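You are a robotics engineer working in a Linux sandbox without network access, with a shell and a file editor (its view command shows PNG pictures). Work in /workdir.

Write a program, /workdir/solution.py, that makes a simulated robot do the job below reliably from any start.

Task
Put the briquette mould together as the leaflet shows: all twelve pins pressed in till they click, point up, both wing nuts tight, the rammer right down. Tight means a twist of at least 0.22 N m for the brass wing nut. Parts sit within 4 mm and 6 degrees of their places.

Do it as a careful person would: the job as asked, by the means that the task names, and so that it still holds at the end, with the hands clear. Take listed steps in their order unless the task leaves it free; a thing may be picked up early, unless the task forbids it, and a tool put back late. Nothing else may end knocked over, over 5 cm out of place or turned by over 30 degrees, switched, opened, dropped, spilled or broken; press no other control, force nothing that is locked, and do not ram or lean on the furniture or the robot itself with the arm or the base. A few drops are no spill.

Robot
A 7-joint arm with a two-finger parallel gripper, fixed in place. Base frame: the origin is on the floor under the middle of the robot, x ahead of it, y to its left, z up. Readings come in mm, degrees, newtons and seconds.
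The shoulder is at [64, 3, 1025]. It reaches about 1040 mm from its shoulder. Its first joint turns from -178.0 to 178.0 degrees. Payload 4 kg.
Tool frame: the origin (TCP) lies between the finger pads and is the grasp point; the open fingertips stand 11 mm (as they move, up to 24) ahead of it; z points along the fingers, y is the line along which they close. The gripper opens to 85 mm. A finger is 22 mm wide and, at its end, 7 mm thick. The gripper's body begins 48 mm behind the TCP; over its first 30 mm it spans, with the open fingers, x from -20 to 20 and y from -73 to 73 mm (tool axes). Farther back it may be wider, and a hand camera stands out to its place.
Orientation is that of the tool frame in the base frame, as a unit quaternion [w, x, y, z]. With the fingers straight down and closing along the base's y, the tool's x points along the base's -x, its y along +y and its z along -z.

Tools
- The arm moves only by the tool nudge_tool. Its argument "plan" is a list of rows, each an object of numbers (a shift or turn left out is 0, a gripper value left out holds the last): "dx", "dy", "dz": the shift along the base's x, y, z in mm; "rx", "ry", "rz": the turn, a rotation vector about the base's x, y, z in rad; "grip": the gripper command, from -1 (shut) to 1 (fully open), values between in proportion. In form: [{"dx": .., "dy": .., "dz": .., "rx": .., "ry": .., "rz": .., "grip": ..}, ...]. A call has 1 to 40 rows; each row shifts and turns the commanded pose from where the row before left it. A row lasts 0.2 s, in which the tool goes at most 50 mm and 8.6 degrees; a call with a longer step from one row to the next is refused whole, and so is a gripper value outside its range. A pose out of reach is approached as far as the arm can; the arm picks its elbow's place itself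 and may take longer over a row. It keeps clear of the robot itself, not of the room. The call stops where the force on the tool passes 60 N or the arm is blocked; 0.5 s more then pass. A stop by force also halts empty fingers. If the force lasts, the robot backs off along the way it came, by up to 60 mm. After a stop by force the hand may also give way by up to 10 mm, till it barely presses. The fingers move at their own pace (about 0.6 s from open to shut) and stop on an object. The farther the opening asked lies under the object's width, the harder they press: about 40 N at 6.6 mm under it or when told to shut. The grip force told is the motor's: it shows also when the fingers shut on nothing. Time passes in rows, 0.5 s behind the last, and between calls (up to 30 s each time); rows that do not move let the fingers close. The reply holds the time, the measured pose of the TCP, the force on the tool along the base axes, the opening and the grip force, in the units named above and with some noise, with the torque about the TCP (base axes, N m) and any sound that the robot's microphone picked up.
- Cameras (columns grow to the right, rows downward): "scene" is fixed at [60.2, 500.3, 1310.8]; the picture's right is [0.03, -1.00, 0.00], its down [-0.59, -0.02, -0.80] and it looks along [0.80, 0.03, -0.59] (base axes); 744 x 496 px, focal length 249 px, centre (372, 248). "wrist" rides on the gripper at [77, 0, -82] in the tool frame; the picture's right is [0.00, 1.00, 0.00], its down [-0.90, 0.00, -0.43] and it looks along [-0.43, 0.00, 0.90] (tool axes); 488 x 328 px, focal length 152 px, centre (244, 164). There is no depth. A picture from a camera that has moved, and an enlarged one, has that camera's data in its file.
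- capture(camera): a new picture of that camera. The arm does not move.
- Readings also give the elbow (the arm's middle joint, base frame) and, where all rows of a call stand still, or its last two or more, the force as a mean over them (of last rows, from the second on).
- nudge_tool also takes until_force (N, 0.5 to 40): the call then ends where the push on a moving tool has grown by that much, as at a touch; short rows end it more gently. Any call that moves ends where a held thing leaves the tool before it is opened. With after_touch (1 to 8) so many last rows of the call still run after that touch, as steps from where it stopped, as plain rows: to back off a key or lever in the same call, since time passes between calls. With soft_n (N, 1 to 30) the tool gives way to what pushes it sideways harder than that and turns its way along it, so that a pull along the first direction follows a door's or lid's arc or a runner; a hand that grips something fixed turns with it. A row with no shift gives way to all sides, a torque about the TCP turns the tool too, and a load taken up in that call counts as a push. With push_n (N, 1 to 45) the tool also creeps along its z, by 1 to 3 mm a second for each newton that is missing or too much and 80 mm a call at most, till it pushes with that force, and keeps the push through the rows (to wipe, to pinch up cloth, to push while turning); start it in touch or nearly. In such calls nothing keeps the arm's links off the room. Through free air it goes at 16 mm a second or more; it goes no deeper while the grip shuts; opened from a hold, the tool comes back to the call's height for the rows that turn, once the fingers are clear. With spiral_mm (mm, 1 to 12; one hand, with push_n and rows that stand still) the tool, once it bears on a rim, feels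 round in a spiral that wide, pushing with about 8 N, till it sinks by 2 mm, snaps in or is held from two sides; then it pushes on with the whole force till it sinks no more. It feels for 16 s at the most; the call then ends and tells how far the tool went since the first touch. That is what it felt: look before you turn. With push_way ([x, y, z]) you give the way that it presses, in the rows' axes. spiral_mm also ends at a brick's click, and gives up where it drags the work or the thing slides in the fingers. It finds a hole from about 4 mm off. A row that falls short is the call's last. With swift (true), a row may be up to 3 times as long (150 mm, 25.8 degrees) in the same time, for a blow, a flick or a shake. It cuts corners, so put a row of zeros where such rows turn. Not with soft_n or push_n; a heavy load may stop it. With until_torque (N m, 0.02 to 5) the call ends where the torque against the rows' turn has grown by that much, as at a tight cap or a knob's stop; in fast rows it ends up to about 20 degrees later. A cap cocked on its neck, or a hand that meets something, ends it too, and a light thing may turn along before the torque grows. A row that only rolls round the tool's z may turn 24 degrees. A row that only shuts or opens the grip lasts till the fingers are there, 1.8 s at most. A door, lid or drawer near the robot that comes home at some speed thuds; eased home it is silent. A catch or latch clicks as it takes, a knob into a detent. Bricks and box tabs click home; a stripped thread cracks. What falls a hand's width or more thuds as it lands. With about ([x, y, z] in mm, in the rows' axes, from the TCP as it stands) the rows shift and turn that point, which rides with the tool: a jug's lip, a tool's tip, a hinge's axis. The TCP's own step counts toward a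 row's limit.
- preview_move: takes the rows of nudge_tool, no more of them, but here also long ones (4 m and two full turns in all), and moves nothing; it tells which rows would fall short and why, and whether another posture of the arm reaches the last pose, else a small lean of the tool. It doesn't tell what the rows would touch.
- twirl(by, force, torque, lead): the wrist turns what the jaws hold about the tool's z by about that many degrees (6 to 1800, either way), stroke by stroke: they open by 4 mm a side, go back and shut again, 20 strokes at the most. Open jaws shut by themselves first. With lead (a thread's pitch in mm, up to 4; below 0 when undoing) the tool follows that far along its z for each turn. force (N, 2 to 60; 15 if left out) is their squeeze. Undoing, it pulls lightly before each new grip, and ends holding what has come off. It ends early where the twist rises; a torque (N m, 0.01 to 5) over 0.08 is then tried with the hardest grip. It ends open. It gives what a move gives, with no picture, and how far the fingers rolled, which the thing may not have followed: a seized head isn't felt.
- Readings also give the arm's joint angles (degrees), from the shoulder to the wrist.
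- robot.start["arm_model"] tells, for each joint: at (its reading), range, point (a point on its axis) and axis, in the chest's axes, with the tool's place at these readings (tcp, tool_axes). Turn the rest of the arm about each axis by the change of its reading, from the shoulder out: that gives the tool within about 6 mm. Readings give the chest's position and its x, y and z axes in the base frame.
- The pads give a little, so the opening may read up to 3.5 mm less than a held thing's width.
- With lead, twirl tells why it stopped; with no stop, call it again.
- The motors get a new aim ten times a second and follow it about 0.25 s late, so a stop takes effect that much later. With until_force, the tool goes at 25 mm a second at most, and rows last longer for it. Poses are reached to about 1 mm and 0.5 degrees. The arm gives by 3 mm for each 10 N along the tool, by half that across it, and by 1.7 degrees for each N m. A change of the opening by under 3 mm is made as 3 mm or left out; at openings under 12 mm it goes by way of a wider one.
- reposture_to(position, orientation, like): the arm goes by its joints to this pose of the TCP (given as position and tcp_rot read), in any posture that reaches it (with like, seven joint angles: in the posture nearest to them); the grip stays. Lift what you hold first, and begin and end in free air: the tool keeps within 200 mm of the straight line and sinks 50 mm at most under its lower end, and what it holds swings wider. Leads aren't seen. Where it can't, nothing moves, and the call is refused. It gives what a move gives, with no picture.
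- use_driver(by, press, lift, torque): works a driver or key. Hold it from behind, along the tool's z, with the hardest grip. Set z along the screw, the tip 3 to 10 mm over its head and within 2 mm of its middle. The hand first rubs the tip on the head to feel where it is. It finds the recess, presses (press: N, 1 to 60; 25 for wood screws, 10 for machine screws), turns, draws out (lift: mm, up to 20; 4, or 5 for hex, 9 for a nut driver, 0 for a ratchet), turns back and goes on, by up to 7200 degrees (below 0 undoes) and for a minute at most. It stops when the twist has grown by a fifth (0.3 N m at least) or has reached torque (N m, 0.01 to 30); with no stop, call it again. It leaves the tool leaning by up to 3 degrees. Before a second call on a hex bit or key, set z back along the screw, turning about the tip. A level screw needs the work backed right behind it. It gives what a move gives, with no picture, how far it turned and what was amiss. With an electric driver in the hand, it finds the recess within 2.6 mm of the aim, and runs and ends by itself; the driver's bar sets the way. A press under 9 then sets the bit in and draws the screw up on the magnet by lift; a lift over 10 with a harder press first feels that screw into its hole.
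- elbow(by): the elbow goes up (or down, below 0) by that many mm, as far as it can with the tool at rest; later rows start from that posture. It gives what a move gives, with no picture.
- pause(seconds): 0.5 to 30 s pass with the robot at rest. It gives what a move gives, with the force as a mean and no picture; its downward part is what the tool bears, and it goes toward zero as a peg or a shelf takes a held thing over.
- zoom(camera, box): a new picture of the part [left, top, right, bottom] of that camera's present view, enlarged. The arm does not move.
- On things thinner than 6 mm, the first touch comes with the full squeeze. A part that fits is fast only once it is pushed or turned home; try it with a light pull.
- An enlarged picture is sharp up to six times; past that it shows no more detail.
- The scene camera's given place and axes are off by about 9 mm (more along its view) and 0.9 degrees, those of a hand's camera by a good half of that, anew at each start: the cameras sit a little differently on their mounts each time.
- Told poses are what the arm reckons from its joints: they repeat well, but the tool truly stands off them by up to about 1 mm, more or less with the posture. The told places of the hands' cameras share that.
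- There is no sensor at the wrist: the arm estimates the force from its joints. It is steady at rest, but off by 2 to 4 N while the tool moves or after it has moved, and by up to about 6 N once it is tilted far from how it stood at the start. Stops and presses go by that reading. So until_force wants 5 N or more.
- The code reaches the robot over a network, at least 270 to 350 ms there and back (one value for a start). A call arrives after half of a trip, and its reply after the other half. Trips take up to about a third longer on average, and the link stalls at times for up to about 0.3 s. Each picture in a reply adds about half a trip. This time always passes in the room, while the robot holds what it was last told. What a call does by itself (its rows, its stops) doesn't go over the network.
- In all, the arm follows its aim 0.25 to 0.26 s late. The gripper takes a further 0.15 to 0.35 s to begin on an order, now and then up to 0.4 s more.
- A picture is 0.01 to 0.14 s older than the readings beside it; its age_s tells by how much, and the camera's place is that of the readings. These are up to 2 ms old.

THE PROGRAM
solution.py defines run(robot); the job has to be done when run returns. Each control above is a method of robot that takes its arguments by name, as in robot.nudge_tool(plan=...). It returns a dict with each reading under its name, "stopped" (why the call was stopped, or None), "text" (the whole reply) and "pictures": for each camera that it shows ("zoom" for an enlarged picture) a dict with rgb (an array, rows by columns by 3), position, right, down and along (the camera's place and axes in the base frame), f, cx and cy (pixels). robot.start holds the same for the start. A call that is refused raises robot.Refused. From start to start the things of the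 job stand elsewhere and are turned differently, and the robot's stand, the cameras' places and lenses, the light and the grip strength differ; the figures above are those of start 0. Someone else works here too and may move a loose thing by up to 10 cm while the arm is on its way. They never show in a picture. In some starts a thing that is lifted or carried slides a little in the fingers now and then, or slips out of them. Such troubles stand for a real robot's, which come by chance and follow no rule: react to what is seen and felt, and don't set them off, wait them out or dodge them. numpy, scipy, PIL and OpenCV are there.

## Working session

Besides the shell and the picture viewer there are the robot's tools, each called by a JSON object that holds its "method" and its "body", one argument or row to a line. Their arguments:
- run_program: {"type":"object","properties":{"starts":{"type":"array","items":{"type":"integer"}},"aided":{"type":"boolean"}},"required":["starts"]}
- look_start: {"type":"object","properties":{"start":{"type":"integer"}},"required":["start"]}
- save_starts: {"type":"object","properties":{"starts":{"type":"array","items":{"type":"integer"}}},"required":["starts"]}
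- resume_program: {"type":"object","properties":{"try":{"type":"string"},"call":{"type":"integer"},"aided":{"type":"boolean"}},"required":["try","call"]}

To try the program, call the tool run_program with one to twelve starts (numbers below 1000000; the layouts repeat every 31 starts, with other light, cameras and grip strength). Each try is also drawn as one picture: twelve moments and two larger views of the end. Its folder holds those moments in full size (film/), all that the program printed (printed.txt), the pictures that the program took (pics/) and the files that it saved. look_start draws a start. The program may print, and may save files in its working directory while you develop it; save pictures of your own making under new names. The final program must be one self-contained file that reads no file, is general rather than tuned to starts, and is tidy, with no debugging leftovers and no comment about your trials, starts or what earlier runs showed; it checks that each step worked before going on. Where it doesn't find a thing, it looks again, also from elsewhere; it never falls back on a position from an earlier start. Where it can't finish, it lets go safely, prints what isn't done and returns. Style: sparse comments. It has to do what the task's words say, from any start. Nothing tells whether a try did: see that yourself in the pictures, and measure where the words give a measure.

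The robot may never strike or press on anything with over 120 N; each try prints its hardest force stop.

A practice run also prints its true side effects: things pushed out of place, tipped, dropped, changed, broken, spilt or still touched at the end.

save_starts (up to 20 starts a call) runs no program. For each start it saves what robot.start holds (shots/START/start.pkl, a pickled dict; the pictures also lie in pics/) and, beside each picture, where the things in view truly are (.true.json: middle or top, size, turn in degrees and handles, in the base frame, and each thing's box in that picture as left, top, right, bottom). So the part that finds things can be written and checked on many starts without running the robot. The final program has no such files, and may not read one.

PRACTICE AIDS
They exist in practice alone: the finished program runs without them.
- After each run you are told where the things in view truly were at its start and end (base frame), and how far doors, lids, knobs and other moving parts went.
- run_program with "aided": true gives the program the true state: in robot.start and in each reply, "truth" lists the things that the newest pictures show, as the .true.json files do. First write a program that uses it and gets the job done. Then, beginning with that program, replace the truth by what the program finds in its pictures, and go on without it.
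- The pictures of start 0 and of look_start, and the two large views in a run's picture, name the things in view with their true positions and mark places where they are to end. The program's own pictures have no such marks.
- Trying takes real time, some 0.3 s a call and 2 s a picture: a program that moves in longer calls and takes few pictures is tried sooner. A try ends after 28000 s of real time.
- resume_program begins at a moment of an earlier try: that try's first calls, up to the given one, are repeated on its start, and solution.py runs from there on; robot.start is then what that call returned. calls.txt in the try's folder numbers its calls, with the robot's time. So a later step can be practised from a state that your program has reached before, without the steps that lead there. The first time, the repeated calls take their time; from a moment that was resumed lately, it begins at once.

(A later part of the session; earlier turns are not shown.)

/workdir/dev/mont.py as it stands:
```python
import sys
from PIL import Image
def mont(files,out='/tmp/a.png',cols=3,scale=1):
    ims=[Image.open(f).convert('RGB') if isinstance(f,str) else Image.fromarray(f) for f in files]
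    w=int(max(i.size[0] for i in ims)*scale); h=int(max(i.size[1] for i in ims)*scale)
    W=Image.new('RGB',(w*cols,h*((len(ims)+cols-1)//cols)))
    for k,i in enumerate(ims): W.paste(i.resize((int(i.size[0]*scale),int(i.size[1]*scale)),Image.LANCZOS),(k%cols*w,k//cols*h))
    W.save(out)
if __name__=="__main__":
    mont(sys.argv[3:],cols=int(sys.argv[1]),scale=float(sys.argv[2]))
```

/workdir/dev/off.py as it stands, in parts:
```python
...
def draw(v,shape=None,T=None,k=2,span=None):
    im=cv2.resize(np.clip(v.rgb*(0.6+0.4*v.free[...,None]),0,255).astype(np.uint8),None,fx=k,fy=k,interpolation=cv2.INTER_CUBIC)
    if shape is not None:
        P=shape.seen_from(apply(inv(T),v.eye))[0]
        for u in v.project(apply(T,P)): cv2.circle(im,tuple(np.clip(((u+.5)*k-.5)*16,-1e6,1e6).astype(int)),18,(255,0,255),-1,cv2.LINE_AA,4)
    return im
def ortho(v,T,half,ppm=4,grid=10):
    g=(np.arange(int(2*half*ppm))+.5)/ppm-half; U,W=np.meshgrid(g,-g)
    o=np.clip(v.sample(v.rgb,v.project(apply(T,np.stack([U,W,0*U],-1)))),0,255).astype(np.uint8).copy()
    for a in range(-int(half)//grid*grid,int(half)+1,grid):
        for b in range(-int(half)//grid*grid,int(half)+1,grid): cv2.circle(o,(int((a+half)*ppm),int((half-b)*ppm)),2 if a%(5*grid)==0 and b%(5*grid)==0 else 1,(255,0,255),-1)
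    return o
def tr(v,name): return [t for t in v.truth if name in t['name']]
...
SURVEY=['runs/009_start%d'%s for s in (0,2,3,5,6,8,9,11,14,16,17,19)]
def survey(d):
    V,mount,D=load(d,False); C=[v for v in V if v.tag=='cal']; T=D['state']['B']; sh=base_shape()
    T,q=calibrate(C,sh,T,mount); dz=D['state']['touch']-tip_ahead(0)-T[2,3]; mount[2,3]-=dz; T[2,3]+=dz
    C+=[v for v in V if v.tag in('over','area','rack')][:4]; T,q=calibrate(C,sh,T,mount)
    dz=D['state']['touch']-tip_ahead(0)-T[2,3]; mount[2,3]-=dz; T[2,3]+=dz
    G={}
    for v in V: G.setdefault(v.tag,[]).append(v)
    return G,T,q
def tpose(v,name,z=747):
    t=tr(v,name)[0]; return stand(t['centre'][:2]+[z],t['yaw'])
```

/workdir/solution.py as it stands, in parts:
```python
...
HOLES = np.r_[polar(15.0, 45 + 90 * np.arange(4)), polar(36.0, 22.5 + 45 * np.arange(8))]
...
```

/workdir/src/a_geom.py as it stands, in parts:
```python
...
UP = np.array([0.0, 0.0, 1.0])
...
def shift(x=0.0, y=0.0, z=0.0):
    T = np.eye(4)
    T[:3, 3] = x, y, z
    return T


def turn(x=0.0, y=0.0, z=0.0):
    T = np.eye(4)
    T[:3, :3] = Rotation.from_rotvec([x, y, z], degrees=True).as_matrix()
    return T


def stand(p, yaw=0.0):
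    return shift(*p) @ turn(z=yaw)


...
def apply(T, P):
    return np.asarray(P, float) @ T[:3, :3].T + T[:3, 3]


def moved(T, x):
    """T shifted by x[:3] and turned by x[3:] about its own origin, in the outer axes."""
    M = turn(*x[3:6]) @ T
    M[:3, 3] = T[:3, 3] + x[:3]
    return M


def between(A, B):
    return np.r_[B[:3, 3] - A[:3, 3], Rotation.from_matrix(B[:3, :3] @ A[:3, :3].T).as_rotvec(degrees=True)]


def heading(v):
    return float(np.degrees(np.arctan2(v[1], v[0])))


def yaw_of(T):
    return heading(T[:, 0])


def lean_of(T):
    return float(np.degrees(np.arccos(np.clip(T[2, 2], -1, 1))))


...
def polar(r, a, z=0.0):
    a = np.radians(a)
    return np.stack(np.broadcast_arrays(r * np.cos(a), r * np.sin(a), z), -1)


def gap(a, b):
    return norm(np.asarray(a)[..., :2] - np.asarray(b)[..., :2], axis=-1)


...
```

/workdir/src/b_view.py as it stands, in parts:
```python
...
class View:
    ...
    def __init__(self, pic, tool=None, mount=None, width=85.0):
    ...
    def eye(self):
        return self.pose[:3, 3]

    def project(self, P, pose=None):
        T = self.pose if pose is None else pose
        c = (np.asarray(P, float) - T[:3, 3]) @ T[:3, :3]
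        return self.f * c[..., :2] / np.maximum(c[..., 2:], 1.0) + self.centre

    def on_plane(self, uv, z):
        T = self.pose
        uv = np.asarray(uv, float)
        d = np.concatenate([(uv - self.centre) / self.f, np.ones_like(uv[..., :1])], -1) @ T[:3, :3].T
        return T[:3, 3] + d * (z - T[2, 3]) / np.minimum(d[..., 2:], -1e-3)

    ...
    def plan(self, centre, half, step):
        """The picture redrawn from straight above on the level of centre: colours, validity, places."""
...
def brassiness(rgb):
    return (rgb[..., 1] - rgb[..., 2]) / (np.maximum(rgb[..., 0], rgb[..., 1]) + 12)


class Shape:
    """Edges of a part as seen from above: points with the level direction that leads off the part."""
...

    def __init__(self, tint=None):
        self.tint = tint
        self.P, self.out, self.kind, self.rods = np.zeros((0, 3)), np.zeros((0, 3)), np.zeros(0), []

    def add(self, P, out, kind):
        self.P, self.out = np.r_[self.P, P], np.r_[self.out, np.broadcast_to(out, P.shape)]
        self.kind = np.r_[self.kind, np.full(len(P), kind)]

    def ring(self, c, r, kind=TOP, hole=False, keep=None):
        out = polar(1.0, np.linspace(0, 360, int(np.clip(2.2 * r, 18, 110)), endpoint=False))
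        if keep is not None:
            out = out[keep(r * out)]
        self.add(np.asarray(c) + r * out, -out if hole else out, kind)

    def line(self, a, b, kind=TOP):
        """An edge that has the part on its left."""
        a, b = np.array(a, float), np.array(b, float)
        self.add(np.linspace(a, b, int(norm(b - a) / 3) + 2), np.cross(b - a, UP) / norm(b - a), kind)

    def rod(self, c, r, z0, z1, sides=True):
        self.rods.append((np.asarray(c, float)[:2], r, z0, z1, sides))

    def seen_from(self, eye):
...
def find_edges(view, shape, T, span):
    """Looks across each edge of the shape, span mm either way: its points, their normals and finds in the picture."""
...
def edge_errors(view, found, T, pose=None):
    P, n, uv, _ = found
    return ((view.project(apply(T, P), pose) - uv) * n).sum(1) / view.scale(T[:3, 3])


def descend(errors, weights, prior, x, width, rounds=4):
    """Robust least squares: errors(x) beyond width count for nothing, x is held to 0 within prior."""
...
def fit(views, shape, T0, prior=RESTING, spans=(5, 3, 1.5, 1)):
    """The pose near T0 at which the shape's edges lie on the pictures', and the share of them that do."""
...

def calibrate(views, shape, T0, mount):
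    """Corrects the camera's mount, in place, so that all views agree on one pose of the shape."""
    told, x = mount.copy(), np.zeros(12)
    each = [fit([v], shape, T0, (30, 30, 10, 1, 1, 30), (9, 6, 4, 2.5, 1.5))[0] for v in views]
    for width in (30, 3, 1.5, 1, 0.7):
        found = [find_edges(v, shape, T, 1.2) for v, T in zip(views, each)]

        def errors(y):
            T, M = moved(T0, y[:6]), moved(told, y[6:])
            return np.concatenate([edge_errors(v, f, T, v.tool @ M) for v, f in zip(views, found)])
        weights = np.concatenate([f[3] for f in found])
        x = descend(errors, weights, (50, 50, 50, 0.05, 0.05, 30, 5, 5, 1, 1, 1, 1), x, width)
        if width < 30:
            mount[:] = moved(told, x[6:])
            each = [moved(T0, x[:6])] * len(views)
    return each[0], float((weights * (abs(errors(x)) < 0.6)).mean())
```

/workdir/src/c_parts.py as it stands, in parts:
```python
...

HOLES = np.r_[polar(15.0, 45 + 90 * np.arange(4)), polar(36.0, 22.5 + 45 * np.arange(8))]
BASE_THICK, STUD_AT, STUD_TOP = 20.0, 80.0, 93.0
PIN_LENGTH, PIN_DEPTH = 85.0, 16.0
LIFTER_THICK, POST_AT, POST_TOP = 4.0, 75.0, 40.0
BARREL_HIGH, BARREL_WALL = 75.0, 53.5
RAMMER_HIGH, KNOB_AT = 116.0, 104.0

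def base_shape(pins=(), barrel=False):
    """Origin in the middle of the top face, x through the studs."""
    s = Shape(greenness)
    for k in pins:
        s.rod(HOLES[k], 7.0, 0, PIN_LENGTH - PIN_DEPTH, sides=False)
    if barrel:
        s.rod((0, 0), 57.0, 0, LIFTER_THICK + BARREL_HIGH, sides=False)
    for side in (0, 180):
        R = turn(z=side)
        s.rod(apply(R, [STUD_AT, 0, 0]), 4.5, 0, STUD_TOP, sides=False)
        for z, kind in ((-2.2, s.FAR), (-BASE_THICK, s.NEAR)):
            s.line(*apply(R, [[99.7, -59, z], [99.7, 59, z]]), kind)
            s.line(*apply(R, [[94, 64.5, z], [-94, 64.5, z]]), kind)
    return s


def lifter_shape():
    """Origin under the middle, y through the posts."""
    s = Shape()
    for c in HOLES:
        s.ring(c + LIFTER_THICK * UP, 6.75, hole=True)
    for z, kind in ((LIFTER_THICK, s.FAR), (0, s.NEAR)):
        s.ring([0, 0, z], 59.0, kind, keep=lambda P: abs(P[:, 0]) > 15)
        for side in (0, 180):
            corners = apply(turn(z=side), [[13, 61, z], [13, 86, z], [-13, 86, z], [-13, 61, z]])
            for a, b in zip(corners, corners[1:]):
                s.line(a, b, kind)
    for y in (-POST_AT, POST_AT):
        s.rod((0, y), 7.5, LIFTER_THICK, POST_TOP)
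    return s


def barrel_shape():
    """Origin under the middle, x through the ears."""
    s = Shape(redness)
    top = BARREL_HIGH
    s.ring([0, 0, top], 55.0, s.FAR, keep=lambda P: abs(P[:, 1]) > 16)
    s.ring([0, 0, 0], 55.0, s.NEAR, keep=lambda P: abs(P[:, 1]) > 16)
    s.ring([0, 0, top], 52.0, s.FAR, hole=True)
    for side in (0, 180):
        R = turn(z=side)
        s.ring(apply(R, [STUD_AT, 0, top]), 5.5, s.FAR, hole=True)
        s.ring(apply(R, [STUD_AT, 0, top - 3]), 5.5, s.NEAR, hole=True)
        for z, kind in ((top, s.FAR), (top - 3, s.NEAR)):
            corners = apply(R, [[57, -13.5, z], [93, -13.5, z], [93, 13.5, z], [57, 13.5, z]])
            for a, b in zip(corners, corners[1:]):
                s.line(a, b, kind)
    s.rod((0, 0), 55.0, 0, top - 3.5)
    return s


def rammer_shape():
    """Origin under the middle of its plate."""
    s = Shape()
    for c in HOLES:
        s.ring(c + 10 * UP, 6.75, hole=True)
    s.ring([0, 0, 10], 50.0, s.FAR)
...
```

View /tmp/a.png

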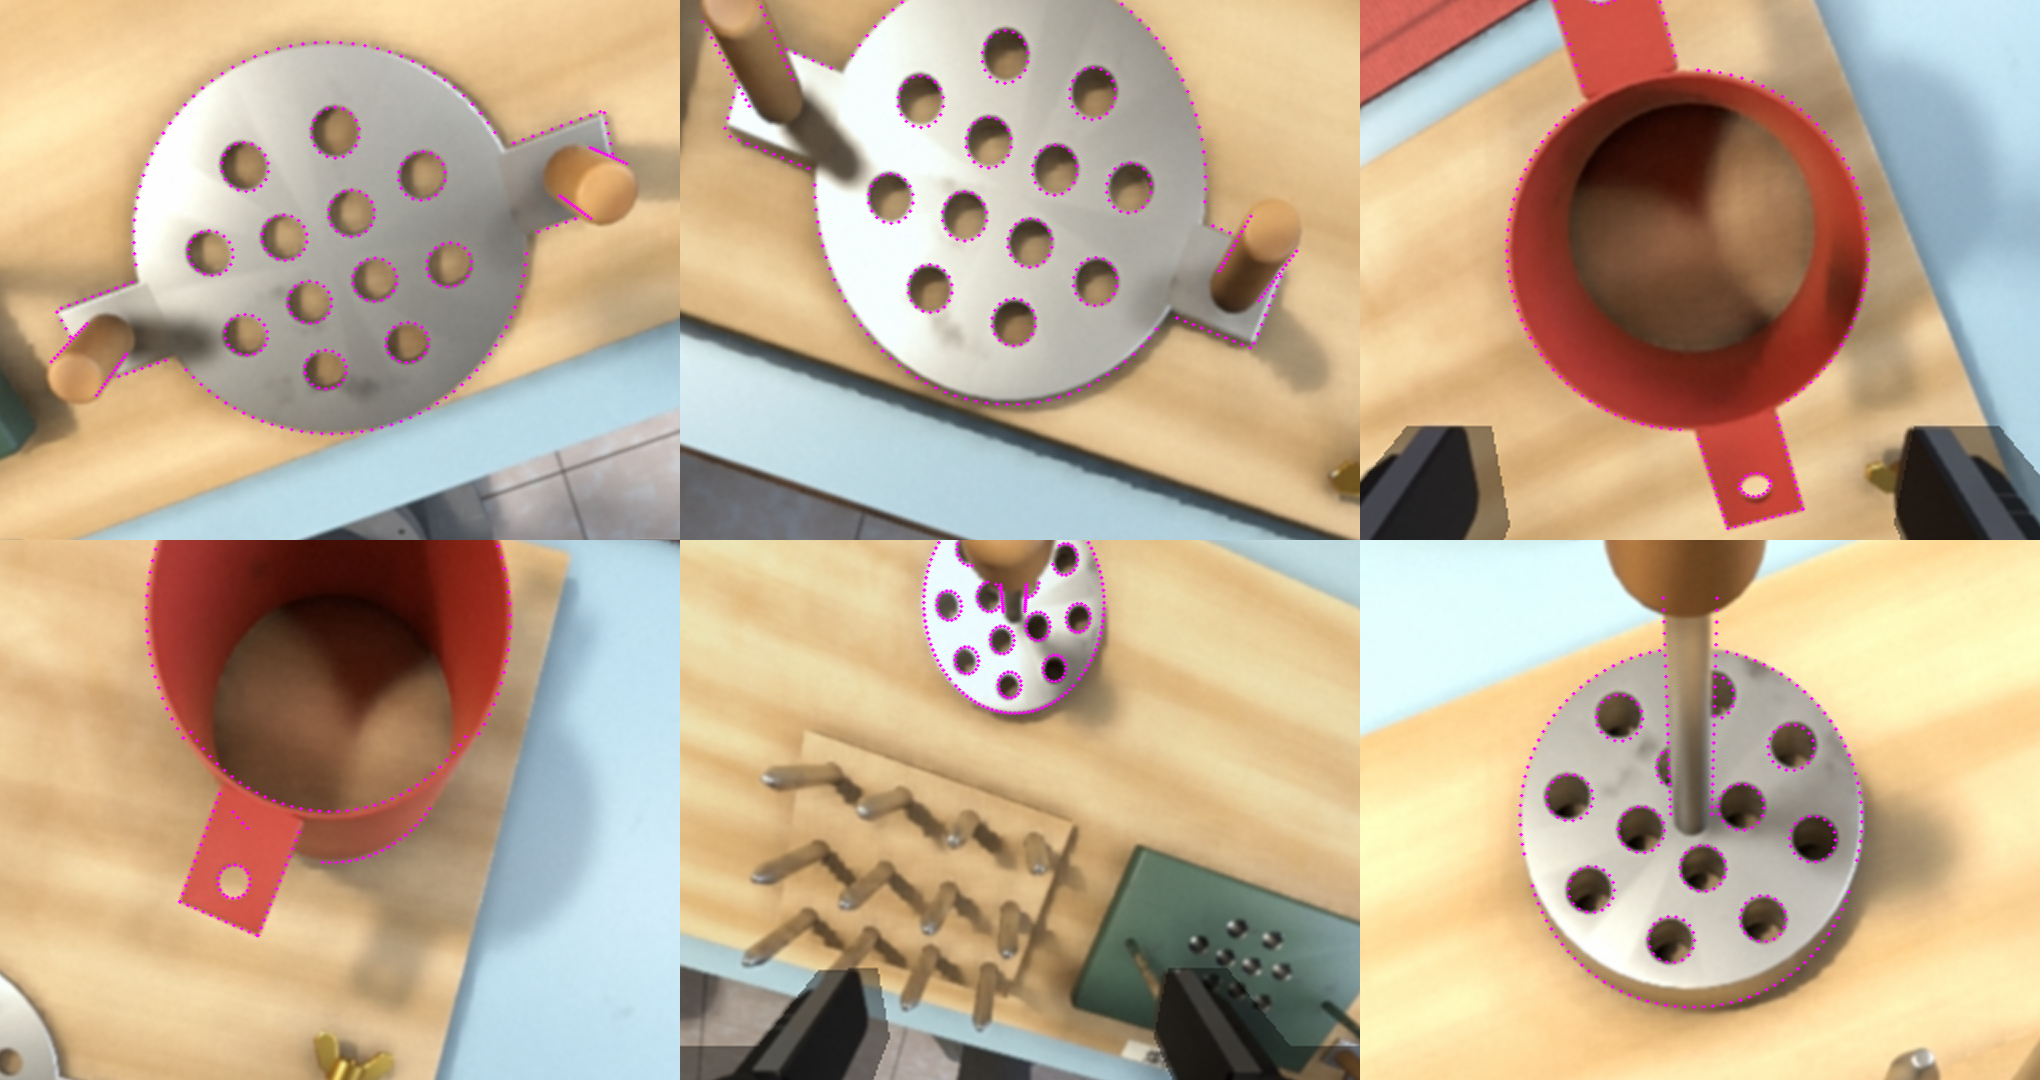

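```bash
cd /workdir && cat > /tmp/t1.py <<'EOF'
exec(open('/workdir/dev/off.py').read())
from scipy.spatial import cKDTree
def lif(p):
    s=Shape()
    for c in HOLES: s.ring(c*p['sc']/36+p['t']*UP,p['hr'],hole=True)
    for z,kind in ((p['t'],s.FAR),(0,s.NEAR)):
        s.ring([0,0,z],p['R'],kind,keep=lambda P:abs(P[:,0])>15)
        for side in (0,180):
            c=apply(turn(z=side),[[p['w'],61,z],[p['w'],p['L'],z],[-p['w'],p['L'],z],[-p['w'],61,z]])
            for a,b in zip(c,c[1:]): s.line(a,b,kind)
    for y in (-p['at'],p['at']): s.rod((0,y),p['pr'],4,40); s.ring([0,y,p['top']],p['pr2'],s.FAR)
    return s
def bar(p):
    s=Shape(redness); top=p['top']; e=p['e']
    s.ring([0,0,top],p['R'],s.FAR,keep=lambda P:abs(P[:,1])>16); s.ring([0,0,0],p['R'],s.NEAR,keep=lambda P:abs(P[:,1])>16); s.ring([0,0,top],p['r'],s.FAR,hole=True)
    for side in (0,180):
        R=turn(z=side); s.ring(apply(R,[p['at'],0,e]),p['hr'],s.FAR,hole=True); s.ring(apply(R,[p['at'],0,p['e0']]),p['hr'],s.NEAR,hole=True)
        for z,kind in ((e,s.FAR),(p['e0'],s.NEAR)):
            c=apply(R,[[57,-p['w'],z],[p['L'],-p['w'],z],[p['L'],p['w'],z],[57,p['w'],z]])
            for a,b in zip(c,c[1:]): s.line(a,b,kind)
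    s.rod((0,0),p['R'],0,69); return s
def ram(p):
    s=Shape()
    for c in HOLES: s.ring(c*p['sc']/36+p['t']*UP,p['hr'],hole=True)
    s.ring([0,0,p['t']],p['R']); s.ring([0,0,0],p['R'],s.NEAR); s.rod((0,0),p['sr'],11,84); s.rod((0,0),16.5,88,112,sides=False); return s
S=[survey(d) for d in SURVEY[:11]]
for nm,mk,p in (('lifter',lif,dict(sc=36,t=4,hr=6.75,R=59,w=12.9,L=86,at=75,pr=7.5,top=40,pr2=7.5)),('barrel',bar,dict(top=74,e=73,e0=70,R=55,r=52,at=80,hr=5.5,w=13.4,L=92.8)),('rammer',ram,dict(sc=36,t=10,hr=6.75,R=49.8,sr=5))):
  for it in range(2):
    sh=mk(p); dsh=[mk({**p,k:p[k]+.01}) for k in p]; H=np.eye(len(p))*.1; g=np.zeros(len(p)); Q=[]
    for G,B,_ in S:
        T,q=fit(G[nm],sh,tpose(G[nm][0],nm,B[2,3]-20),(30,30,.01,.01,.01,30)); Q.append(q); Js=[];es=[];ws=[]
        for v in G[nm]:
            f=find_edges(v,sh,T,1.5); e=edge_errors(v,f,T); eye=apply(inv(T),v.eye); J=[]
            for s2 in dsh:
                P=s2.seen_from(eye)[0]; dd,i=cKDTree(P).query(f[0]); J.append((edge_errors(v,(P[i],)+f[1:],T)-e)/.01*(dd<.03))
            for k in (0,1,5): J.append((edge_errors(v,f,moved(T,.01*np.eye(6)[k]))-e)/.01)
            Js.append(np.array(J).T); es.append(e); ws.append(f[3]*np.clip(1-(e/1.3)**2,0,1)**2)
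        J=np.vstack(Js)*np.sqrt(np.concatenate(ws))[:,None]; e=np.concatenate(es)*np.sqrt(np.concatenate(ws)); Qm=np.linalg.qr(J[:,-3:])[0]; J=J[:,:-3]; J=J-Qm@(Qm.T@J); H+=J.T@J; g+=J.T@e
    p={k:round(float(p[k]-x),2) for k,x in zip(p,np.linalg.solve(H,g))}
  print(nm,p,np.mean(Q).round(2))
ims=[]
def side(v,T,half,zc,ppm):
    a=heading(v.eye-T[:3,3]); return ortho(v,stand(T[:3,3]+[0,0,zc],a+90)@turn(x=90),half,ppm,5)
for k in (0,5):
    G,B,_=S[k]; T,q=fit(G['rammer'],rammer_shape(),tpose(G['rammer'][0],'rammer',B[2,3]-20)); ims.append(side(G['rammer'][1],T,30,100,8)); print(np.degrees(np.arctan2(G['rammer'][1].eye[2]-850,gap(G['rammer'][1].eye,T[:3,3]))))
for k in (1,6):
    G,B,_=S[k]; t=tr(G['nut'][0],'nut')[0]; ims.append(ortho(G['nut'][0],stand(t['centre'],t['yaw']),30,8,5))
mont(ims,cols=4)
EOF
python /tmp/t1.py
```

```text
lifter {'sc': 36.45, 't': 4.63, 'hr': 6.51, 'R': 58.77, 'w': 12.85, 'L': 85.83, 'at': 74.3, 'pr': 7.57, 'top': 38.71, 'pr2': 7.68} 0.83
barrel {'top': 73.76, 'e': 73.76, 'e0': 71.5, 'R': 54.65, 'r': 52.15, 'at': 79.99, 'hr': 5.12, 'w': 13.74, 'L': 92.87} 0.81
rammer {'sc': 36.46, 't': 10.69, 'hr': 6.33, 'R': 49.71, 'sr': 5.07} 0.78
44.07574292464574
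42.66118590766514
```

View /tmp/a.png

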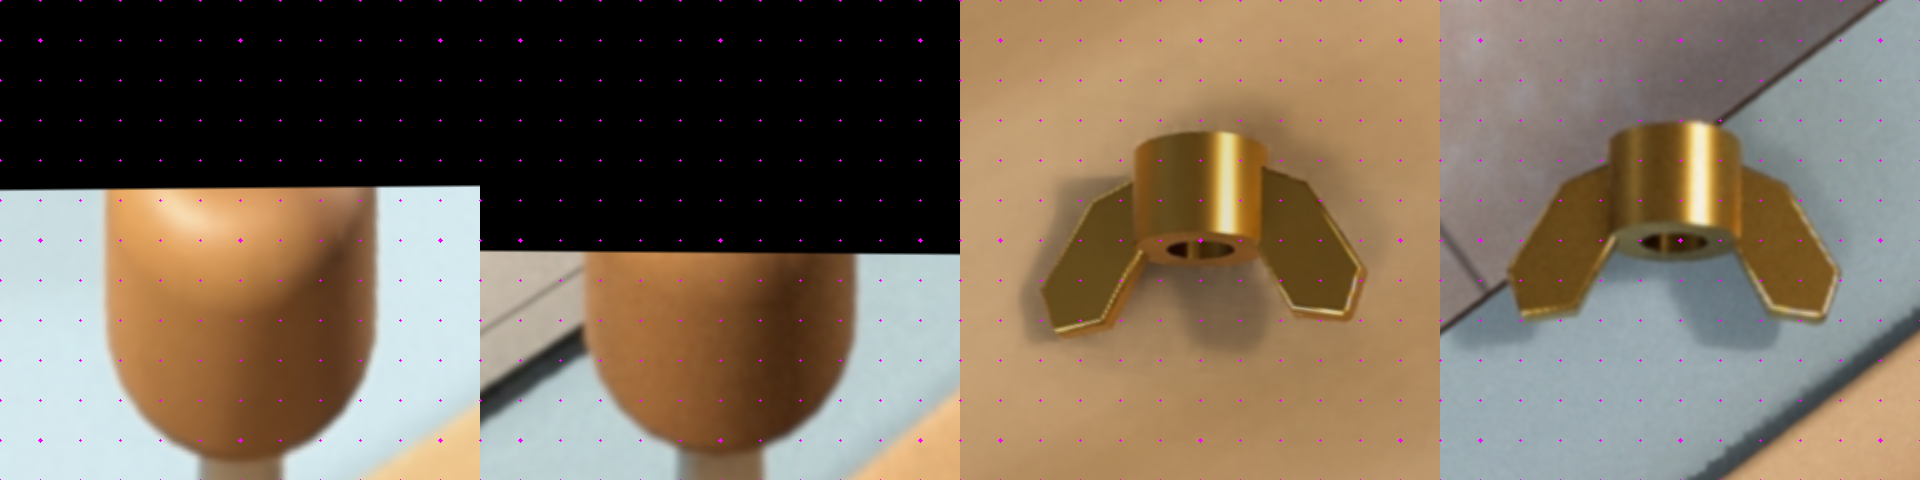

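```bash
cd /workdir && python - <<'EOF'
import re
s=open('src/c_parts.py').read()
a=s.index('def lifter_shape')
s=s[:a]+'''def lifter_shape():
    """Origin under the middle, y through the posts."""
    s = Shape(level=LIFTER_THICK, period=180)
    for c in HOLES:
        s.ring(c + LIFTER_THICK * UP, 6.5, hole=True)
    for z, kind in ((LIFTER_THICK, s.FAR), (0, s.NEAR)):
        s.ring([0, 0, z], 58.8, kind, keep=lambda P: abs(P[:, 0]) > 15)
        for side in (0, 180):
            s.line(*apply(turn(z=side), [[12.9, 61, z], [12.9, 85.8, z], [-12.9, 85.8, z], [-12.9, 61, z]]), kind=kind)
    for y in (-POST_AT, POST_AT):
        s.rod((0, y), 7.6, LIFTER_THICK, POST_TOP)
        s.ring([0, y, POST_TOP - 1], 7.6, s.FAR)
    return s


def barrel_shape():
    """Origin under the middle, x through the ears."""
    s = Shape(redness, level=BARREL_HIGH, period=180)
    s.ring([0, 0, BARREL_HIGH], 54.7, s.FAR, keep=lambda P: abs(P[:, 1]) > 16)
    s.ring([0, 0, 0], 54.7, s.NEAR, keep=lambda P: abs(P[:, 1]) > 24)
    s.ring([0, 0, BARREL_HIGH], 52.1, s.FAR, hole=True)
    for side in (0, 180):
        R = turn(z=side)
        for z, kind in ((BARREL_HIGH, s.FAR), (BARREL_HIGH - 2.5, s.NEAR)):
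            s.ring(apply(R, [STUD_AT, 0, z]), 5.1, kind, hole=True)
            s.line(*apply(R, [[57, -13.8, z], [92.9, -13.8, z], [92.9, 13.8, z], [57, 13.8, z]]), kind=kind)
    s.rod((0, 0), 54.7, 0, BARREL_HIGH - 3.5)
    return s


def rammer_shape():
    """Origin under the middle of its plate."""
    s = Shape(level=10.5, period=90)
    for c in HOLES:
        s.ring(c + 10.5 * UP, 6.4, hole=True)
    s.ring([0, 0, 10.5], 49.8)
    s.ring([0, 0, 0], 49.8, s.NEAR)
    s.rod((0, 0), 5.0, 10.5, 89)
    s.rod((0, 0), 17.0, 90, 110)
    return s


'''
s=s.replace("s = Shape(greenness)","s = Shape(greenness, level=-2.2, period=180)").replace("59, z]]), kind)","59, z]]), kind=kind)").replace("64.5, z]]), kind)","64.5, z]]), kind=kind)")
s=s.replace("4.0, 75.0, 40.0","4.5, 74.3, 40.0").replace("75.0, 53.5","74.0, 53.4").replace("116.0, 104.0","116.0, 102.0").replace("polar(36.0","polar(36.5")
open('src/c_parts.py','w').write(s)
s=open('src/b_view.py').read()
s=s.replace('''    def __init__(self, tint=None):
        self.tint = tint
''','''    def __init__(self, tint=None, level=0.0, period=360):
        self.tint, self.level, self.period = tint, level, period
''')
s=s.replace('''    def line(self, a, b, kind=TOP):
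        """An edge that has the part on its left."""
        a, b = np.array(a, float), np.array(b, float)
        self.add(np.linspace(a, b, int(norm(b - a) / 3) + 2), np.cross(b - a, UP) / norm(b - a), kind)
''','''    def line(self, *corners, kind=TOP):
        """Straight edges that have the part on their left."""
        for a, b in zip(corners, corners[1:]):
            self.add(np.linspace(a, b, int(norm(b - a) / 3) + 2), np.cross(b - a, UP) / norm(b - a), kind)
''')
s=s.replace('''def calibrate(''','''def edge_field(rgb, valid, tint):
    """Edge directions as complex numbers of length up to 1; without a tint their angle is doubled."""
    rgb = cv2.GaussianBlur(rgb, (0, 0), 0.8)
    image = tint(rgb)[..., None] if tint else rgb
    gy, gx = np.gradient(image, axis=(0, 1))
    if tint:
        field = -(gx + 1j * gy)[..., 0]
        field /= abs(field) + 0.012
    else:
        field = ((gx + 1j * gy) ** 2).sum(2) / (rgb.sum(2) + 90) ** 2
        field /= abs(field) + 0.012 ** 2
    return field * ndimage.binary_erosion(valid, iterations=3)


def peaks(score, apart, count):
    top = np.argwhere((score == ndimage.maximum_filter(score, apart)) & (score > 0))
    return [tuple(k) for k in top[np.argsort(-score[tuple(top.T)])[:count]]]


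def search(view, shape, centre, half, step=2.0, count=3):
    """Likely poses, best first and with their scores, of a part that stands at the height of centre."""
    rgb, valid, P = view.plan(np.asarray(centre) + shape.level * UP, half, step)
    field = edge_field(rgb, valid, shape.tint)
    flat = (abs(shape.P[:, 2] - shape.level) < 1) & (shape.kind != shape.NEAR)
    at, out = shape.P[flat] @ [1, 1j, 0] / step, shape.out[flat] @ [1, 1j, 0]
    r, yaws, scores = int(abs(at).max()) + 2, np.arange(0, shape.period, 5.0), []
    for w in np.exp(1j * np.radians(yaws)):
        kernel = np.zeros((2 * r + 1, 2 * r + 1), complex)
        np.add.at(kernel, (np.rint((at * w).imag + r).astype(int), np.rint((at * w).real + r).astype(int)),
                  (out * w) ** (1 if shape.tint else 2) / len(at))
        scores.append(sum(cv2.filter2D(part(field).astype(np.float32), -1, part(kernel).astype(np.float32),
                                       borderType=cv2.BORDER_CONSTANT) for part in (np.real, np.imag)))
    best, which = np.max(scores, 0), np.argmax(scores, 0)
    return [(stand(P[k] - shape.level * UP, yaws[which[k]]), float(best[k])) for k in peaks(best, int(40 / step), count)]


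def calibrate(''')
open('src/b_view.py','w').write(s)
EOF
cat > src/d_nut.py <<'EOF'
# A wing nut: origin under its hub, z along the thread, x through the wings.
HUB_RADIUS, HUB_HIGH, WING_THICK = 8.0, 13.2, 3.6
WING = np.array([[7.0, 3.6], [13.5, 6.4], [20.4, 17.0], [18.6, 22.6], [11.6, 22.0], [7.0, 13.0]])
NUT_PIECES = [np.concatenate([polar(HUB_RADIUS, np.arange(0, 360, 18), z) for z in (0, HUB_HIGH)])] + [
    np.array([[s * x, y * WING_THICK / 2, z] for x, z in WING for y in (-1, 1)]) for s in (-1, 1)]
NUT_MIDDLE = np.array([0.0, 0.0, 11.0])


def brass_spots(view):
    """Labels of the patches that are yellower than the wood, and the yellowness they were cut at."""
    b = brassiness(view.rgb) * (view.free > 0)
    warm = b[(b > 0.1) & (view.rgb[..., 0] > 1.15 * view.rgb[..., 1])]
    cut = max(np.median(warm) + 0.11, 0.3) if len(warm) > 0.1 * b.size else 0.33
    labels, _ = ndimage.label(ndimage.binary_closing(b > cut, iterations=1))
    return labels, b, cut


def spot_nuts(view, z):
    """Places at the height z where the picture shows brass of a nut's size."""
    labels, b, cut = brass_spots(view)
    joined = ndimage.label(ndimage.binary_dilation(labels > 0, iterations=2))[0] * (labels > 0)
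    found = []
    for k, part in enumerate(ndimage.find_objects(joined), 1):
        v, u = np.nonzero(joined[part] == k)
        uv = np.c_[u + part[1].start, v + part[0].start]
        p = view.on_plane(uv.mean(0), z)
        scale = view.scale(p)
        if 90 < len(uv) / scale ** 2 < 900 and np.ptp(uv, axis=0).max() / scale < 70 and b[uv[:, 1], uv[:, 0]].max() > cut + 0.1:
            found.append(p)
    return found


def nut_outline(view, near):
    """The patch of brass nearest to that place, and the points of its outline."""
    labels, b, cut = brass_spots(view)
    scale, aim = view.scale(near), view.project(near)
    joined = ndimage.label(ndimage.binary_dilation(labels > 0, iterations=int(scale) + 1))[0] * (labels > 0)
    big = [k for k in range(1, joined.max() + 1) if 70 < (joined == k).sum() / scale ** 2 < 1200]
    if not big:
        return None
    mask = joined == min(big, key=lambda k: norm(np.array(ndimage.center_of_mass(joined == k))[::-1] - aim))
    size = 2 * int(1.2 * scale) + 1
    mask = cv2.morphologyEx(mask.astype(np.uint8), cv2.MORPH_CLOSE, cv2.getStructuringElement(cv2.MORPH_ELLIPSE, (size, size)))
    mask = ndimage.binary_fill_holes(mask).astype(np.uint8)
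    edge = np.concatenate(cv2.findContours(mask, cv2.RETR_EXTERNAL, cv2.CHAIN_APPROX_NONE)[0])[:, 0]
    edge = edge[cv2.erode(view.free, np.ones((5, 5)), borderValue=0)[edge[:, 1], edge[:, 0]] > 0]
    return (mask, edge[::len(edge) // 130 + 1].astype(float)) if len(edge) > 30 else None


def nut_hulls(view, T):
    return [cv2.convexHull(view.project(apply(T, P)).astype(np.float32))[:, 0] for P in NUT_PIECES]


def outline_errors(view, edge, T):
    distances = []
    for hull in nut_hulls(view, T):
        side = np.roll(hull, -1, 0) - hull
        n = side[:, ::-1] * [1, -1] / (norm(side, axis=1)[:, None] + 1e-9)
        distances.append((edge @ n.T - (hull * n).sum(1)).max(1))
    return (np.min(distances, 0) + 0.5) / view.scale(T[:3, 3])


def overlap(view, mask, T):
    drawn = np.zeros_like(mask)
    for hull in nut_hulls(view, T):
        cv2.fillConvexPoly(drawn, np.clip(hull, -9e3, 9e3).astype(np.int32), 1)
    drawn[view.free == 0] = 0
    return np.count_nonzero(drawn & mask) / max(np.count_nonzero(drawn | mask), 1)


def refine_nut(views, outlines, T0, prior=(30, 30, 30, 60, 60, 60)):
    middle, x = T0 @ shift(*NUT_MIDDLE), np.zeros(6)

    def errors(y):
        T = moved(middle, y) @ shift(*-NUT_MIDDLE)
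        return np.concatenate([outline_errors(v, o[1], T) for v, o in zip(views, outlines)])
    for width in (9, 4, 2, 1.2):
        x = descend(errors, 1.0, prior, x, width, 3)
    T = moved(middle, x) @ shift(*-NUT_MIDDLE)
    return T, float(np.mean([overlap(v, o[0], T) for v, o in zip(views, outlines)]))


def fit_nut(views, near):
    """The pose of the nut that the views show near that place, and how well its outline matches."""
    seen = [(v, o) for v in views if (o := nut_outline(v, near))]
    if len(seen) < 2:
        return None, 0.0
    views, outlines = zip(*seen)
    A, rhs = 1e-4 * np.eye(3), 1e-4 * np.asarray(near)
    for v, (mask, _) in seen:
        ray = v.on_plane(ndimage.center_of_mass(mask)[::-1], near[2]) - v.eye
        across = np.eye(3) - np.outer(ray, ray) / (ray @ ray)
        A, rhs = A + across, rhs + across @ v.eye
    middle = np.linalg.solve(A, rhs)
    guesses = [stand(middle, yaw) @ turn(x=tip) @ turn(z=roll) @ shift(*-NUT_MIDDLE) for yaw in range(0, 360, 20)
               for tip, roll in ((0, 0), (90, 0), (90, 30), (90, -30), (90, 65), (90, -65), (55, 0), (125, 0), (180, 0))]
    guesses.sort(key=lambda T: -sum(overlap(v, o[0], T) for v, o in seen))
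    return max((refine_nut(views, outlines, T) for T in guesses[:7]), key=lambda found: found[1])


EOF
cat > /tmp/t1.py <<'EOF'
exec(open('/workdir/dev/off.py').read())
import time
S=[survey(d) for d in SURVEY]; ims=[]; F=[]
for d,(G,B,q) in zip(SURVEY,S):
    t=tr(G['nut'][0],'nut')[0]; t0=time.time(); T,q=fit_nut(G['nut'],np.array(t['centre'])+0.); dt=time.time()-t0
    T2,q2=fit_nut(G['nut'][:2],np.array(t['centre'])+0.); T2=min((T2,T2@turn(z=180)),key=lambda X:norm(between(T,X)))
    t=tr(G['nut'][1],'nut')[0]
    print(d[9:],apply(T,NUT_MIDDLE)-t['centre'],'yaw %.0f/%.0f lean %.0f/%.0f roll %.0f q %.2f %.2f'%(yaw_of(T),t['yaw'],lean_of(T),t['tilt'],np.degrees(np.arcsin(T[2,0])),q,q2),'2v',between(T,T2).round(1),'%.1fs'%dt,'spots',[[tuple(apply(inv(B),p)[:2].round().astype(int).tolist()) for p in spot_nuts(v,B[2,3]-14)] for v in G['area'][1:]])
    F.append((G['nut'],[nut_outline(v,np.array(t['centre'])) for v in G['nut']],T))
    v=G['nut'][1]; im=draw(v,k=1)
    for h in nut_hulls(v,T): cv2.polylines(im,[(h*16).astype(np.int32)],True,(255,0,255),1,cv2.LINE_AA,4)
    for p in F[-1][1][1][1]: im[int(p[1]),int(p[0])]=(0,255,0)
    u=np.clip(v.project(apply(T,NUT_MIDDLE)).astype(int),100,[388,228]); ims.append(im[u[1]-100:u[1]+100,u[0]-100:u[0]+100])
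def setp(p):
    W=np.c_[np.r_[7,p[3:7],7],p[7:13]]
    NUT_PIECES[:]=[np.concatenate([polar(p[0],np.arange(0,360,18),z) for z in (0,p[1])])]+[np.array([[s*x,y*p[2]/2,z] for x,z in W for y in (-1,1)]) for s in (-1,1)]
p0=np.r_[8,13.2,3.6,WING[1:5,0],WING[:,1]]; x=np.zeros(13)
for it in range(4):
    def err(y):
        setp(p0+y); return np.concatenate([outline_errors(v,o[1],T) for V,O,T in F for v,o in zip(V,O)])
    x=descend(err,1.,np.ones(13),x,1.5,2); setp(p0+x); F=[(V,O,refine_nut(V,O,T)[0]) for V,O,T in F]
print(p0+x,np.median(abs(err(x))))
for G,B,q in S[:6]:
    c=np.mean([t['centre'] for t in tr(G['rack'][0],'pin')],0); ims.append(ortho(G['rack'][0],stand([c[0],c[1],B[2,3]+65],-45)@shift(25,0,0),50,2,500))
mont(ims,cols=6,scale=1.6)
EOF
python /tmp/t1.py
```

```text
start0 [-0.16  0.19 -1.88] yaw 120/120 lean 1/0 roll -1 q 0.79 0.79 2v [-0.1 -0.8  0.9 -3.5 -1.9 -2.3] 0.3s spots [[(417, -34), (370, -117)], [(417, -34)]]
start2 [-1.07 -0.04 -0.57] yaw 105/106 lean 94/90 roll 16 q 0.71 0.69 2v [  0.4  -0.4   1.6 -22.1  15.2   7.5] 0.3s spots [[(423, 43), (379, -51)], [(378, -51)]]
start3 [ 1.31 -0.33 -0.67] yaw -134/-134 lean 91/90 roll -16 q 0.88 0.88 2v [ 0.1  0.1  0.4 -0.6 -0.9  0.2] 0.3s spots [[(437, -50), (315, 12)], [(439, -49), (308, 24), (319, 4)]]
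start5 [-0.74  1.33 -0.24] yaw 13/13 lean 92/90 roll 17 q 0.90 0.89 2v [-0.1  0.1  0.2  2.2  0.5  0.8] 0.3s spots [[(321, -8), (377, -51)], [(378, -51), (322, -6)]]
start6 [ 0.88 -0.74 -0.65] yaw -158/-157 lean 89/90 roll -15 q 0.89 0.89 2v [ 0.3 -0.3  1.3 -1.  -2.9 -0.2] 0.3s spots [[(405, -4), (354, -82)], [(354, -81)]]
start8 [-1.17  0.38 -0.88] yaw 112/112 lean 82/79 roll 25 q 0.87 0.86 2v [-0.  -0.1  0.3  0.  -1.  -0.2] 0.3s spots [[(432, 26), (396, -112)], [(426, 27), (401, -113)]]
start9 [-2.26 -1.33 -0.64] yaw 98/98 lean 92/90 roll 1 q 0.82 0.83 2v [ 0.7  0.3  2.6 -1.5 11.  -0.1] 0.3s spots [[], [(410, 25), (369, -135)]]
start11 [-0.24 -0.79 -0.48] yaw 152/151 lean 96/90 roll -17 q 0.72 0.66 2v [ 0.6 -0.  -0.6 32.  53.2 -7.8] 0.3s spots [[(365, -21), (370, -93)], [(364, -20), (368, -92)]]
start14 [ 0.43 -1.05 -1.07] yaw -120/-120 lean 89/90 roll -17 q 0.87 0.88 2v [ 0.1 -0.3  1.8 -3.1 -2.9 -0.8] 0.3s spots [[(343, 45), (445, -22)], [(445, -22), (342, 45)]]
start16 [-1.9  -0.19 -0.27] yaw 96/96 lean 90/89 roll 18 q 0.84 0.86 2v [ 0.1  0.2 -1.4 -1.5 -4.4 -0.7] 0.3s spots [[(315, 8)], [(315, 9), (333, -127)]]
start17 [0.35 0.61 0.31] yaw 6/5 lean 89/90 roll 0 q 0.83 0.85 2v [-0.1 -0.1  0.5  0.9  0.7  0.3] 0.3s spots [[(422, -26), (312, -116)], [(421, -26), (318, -119)]]
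start19 [ 0.63 -1.02 -0.14] yaw -109/-109 lean 89/90 roll -18 q 0.85 0.84 2v [ 0.1 -0.   0.4 -1.9 -1.3 -0.4] 0.3s spots [[(385, 13), (345, -121)], [(384, 14), (347, -123)]]
[ 7.8  13.09  3.21 13.73 20.48 18.77 12.34  3.62  6.66 17.21 22.75 21.76 12.58] 0.3230962581386676
```

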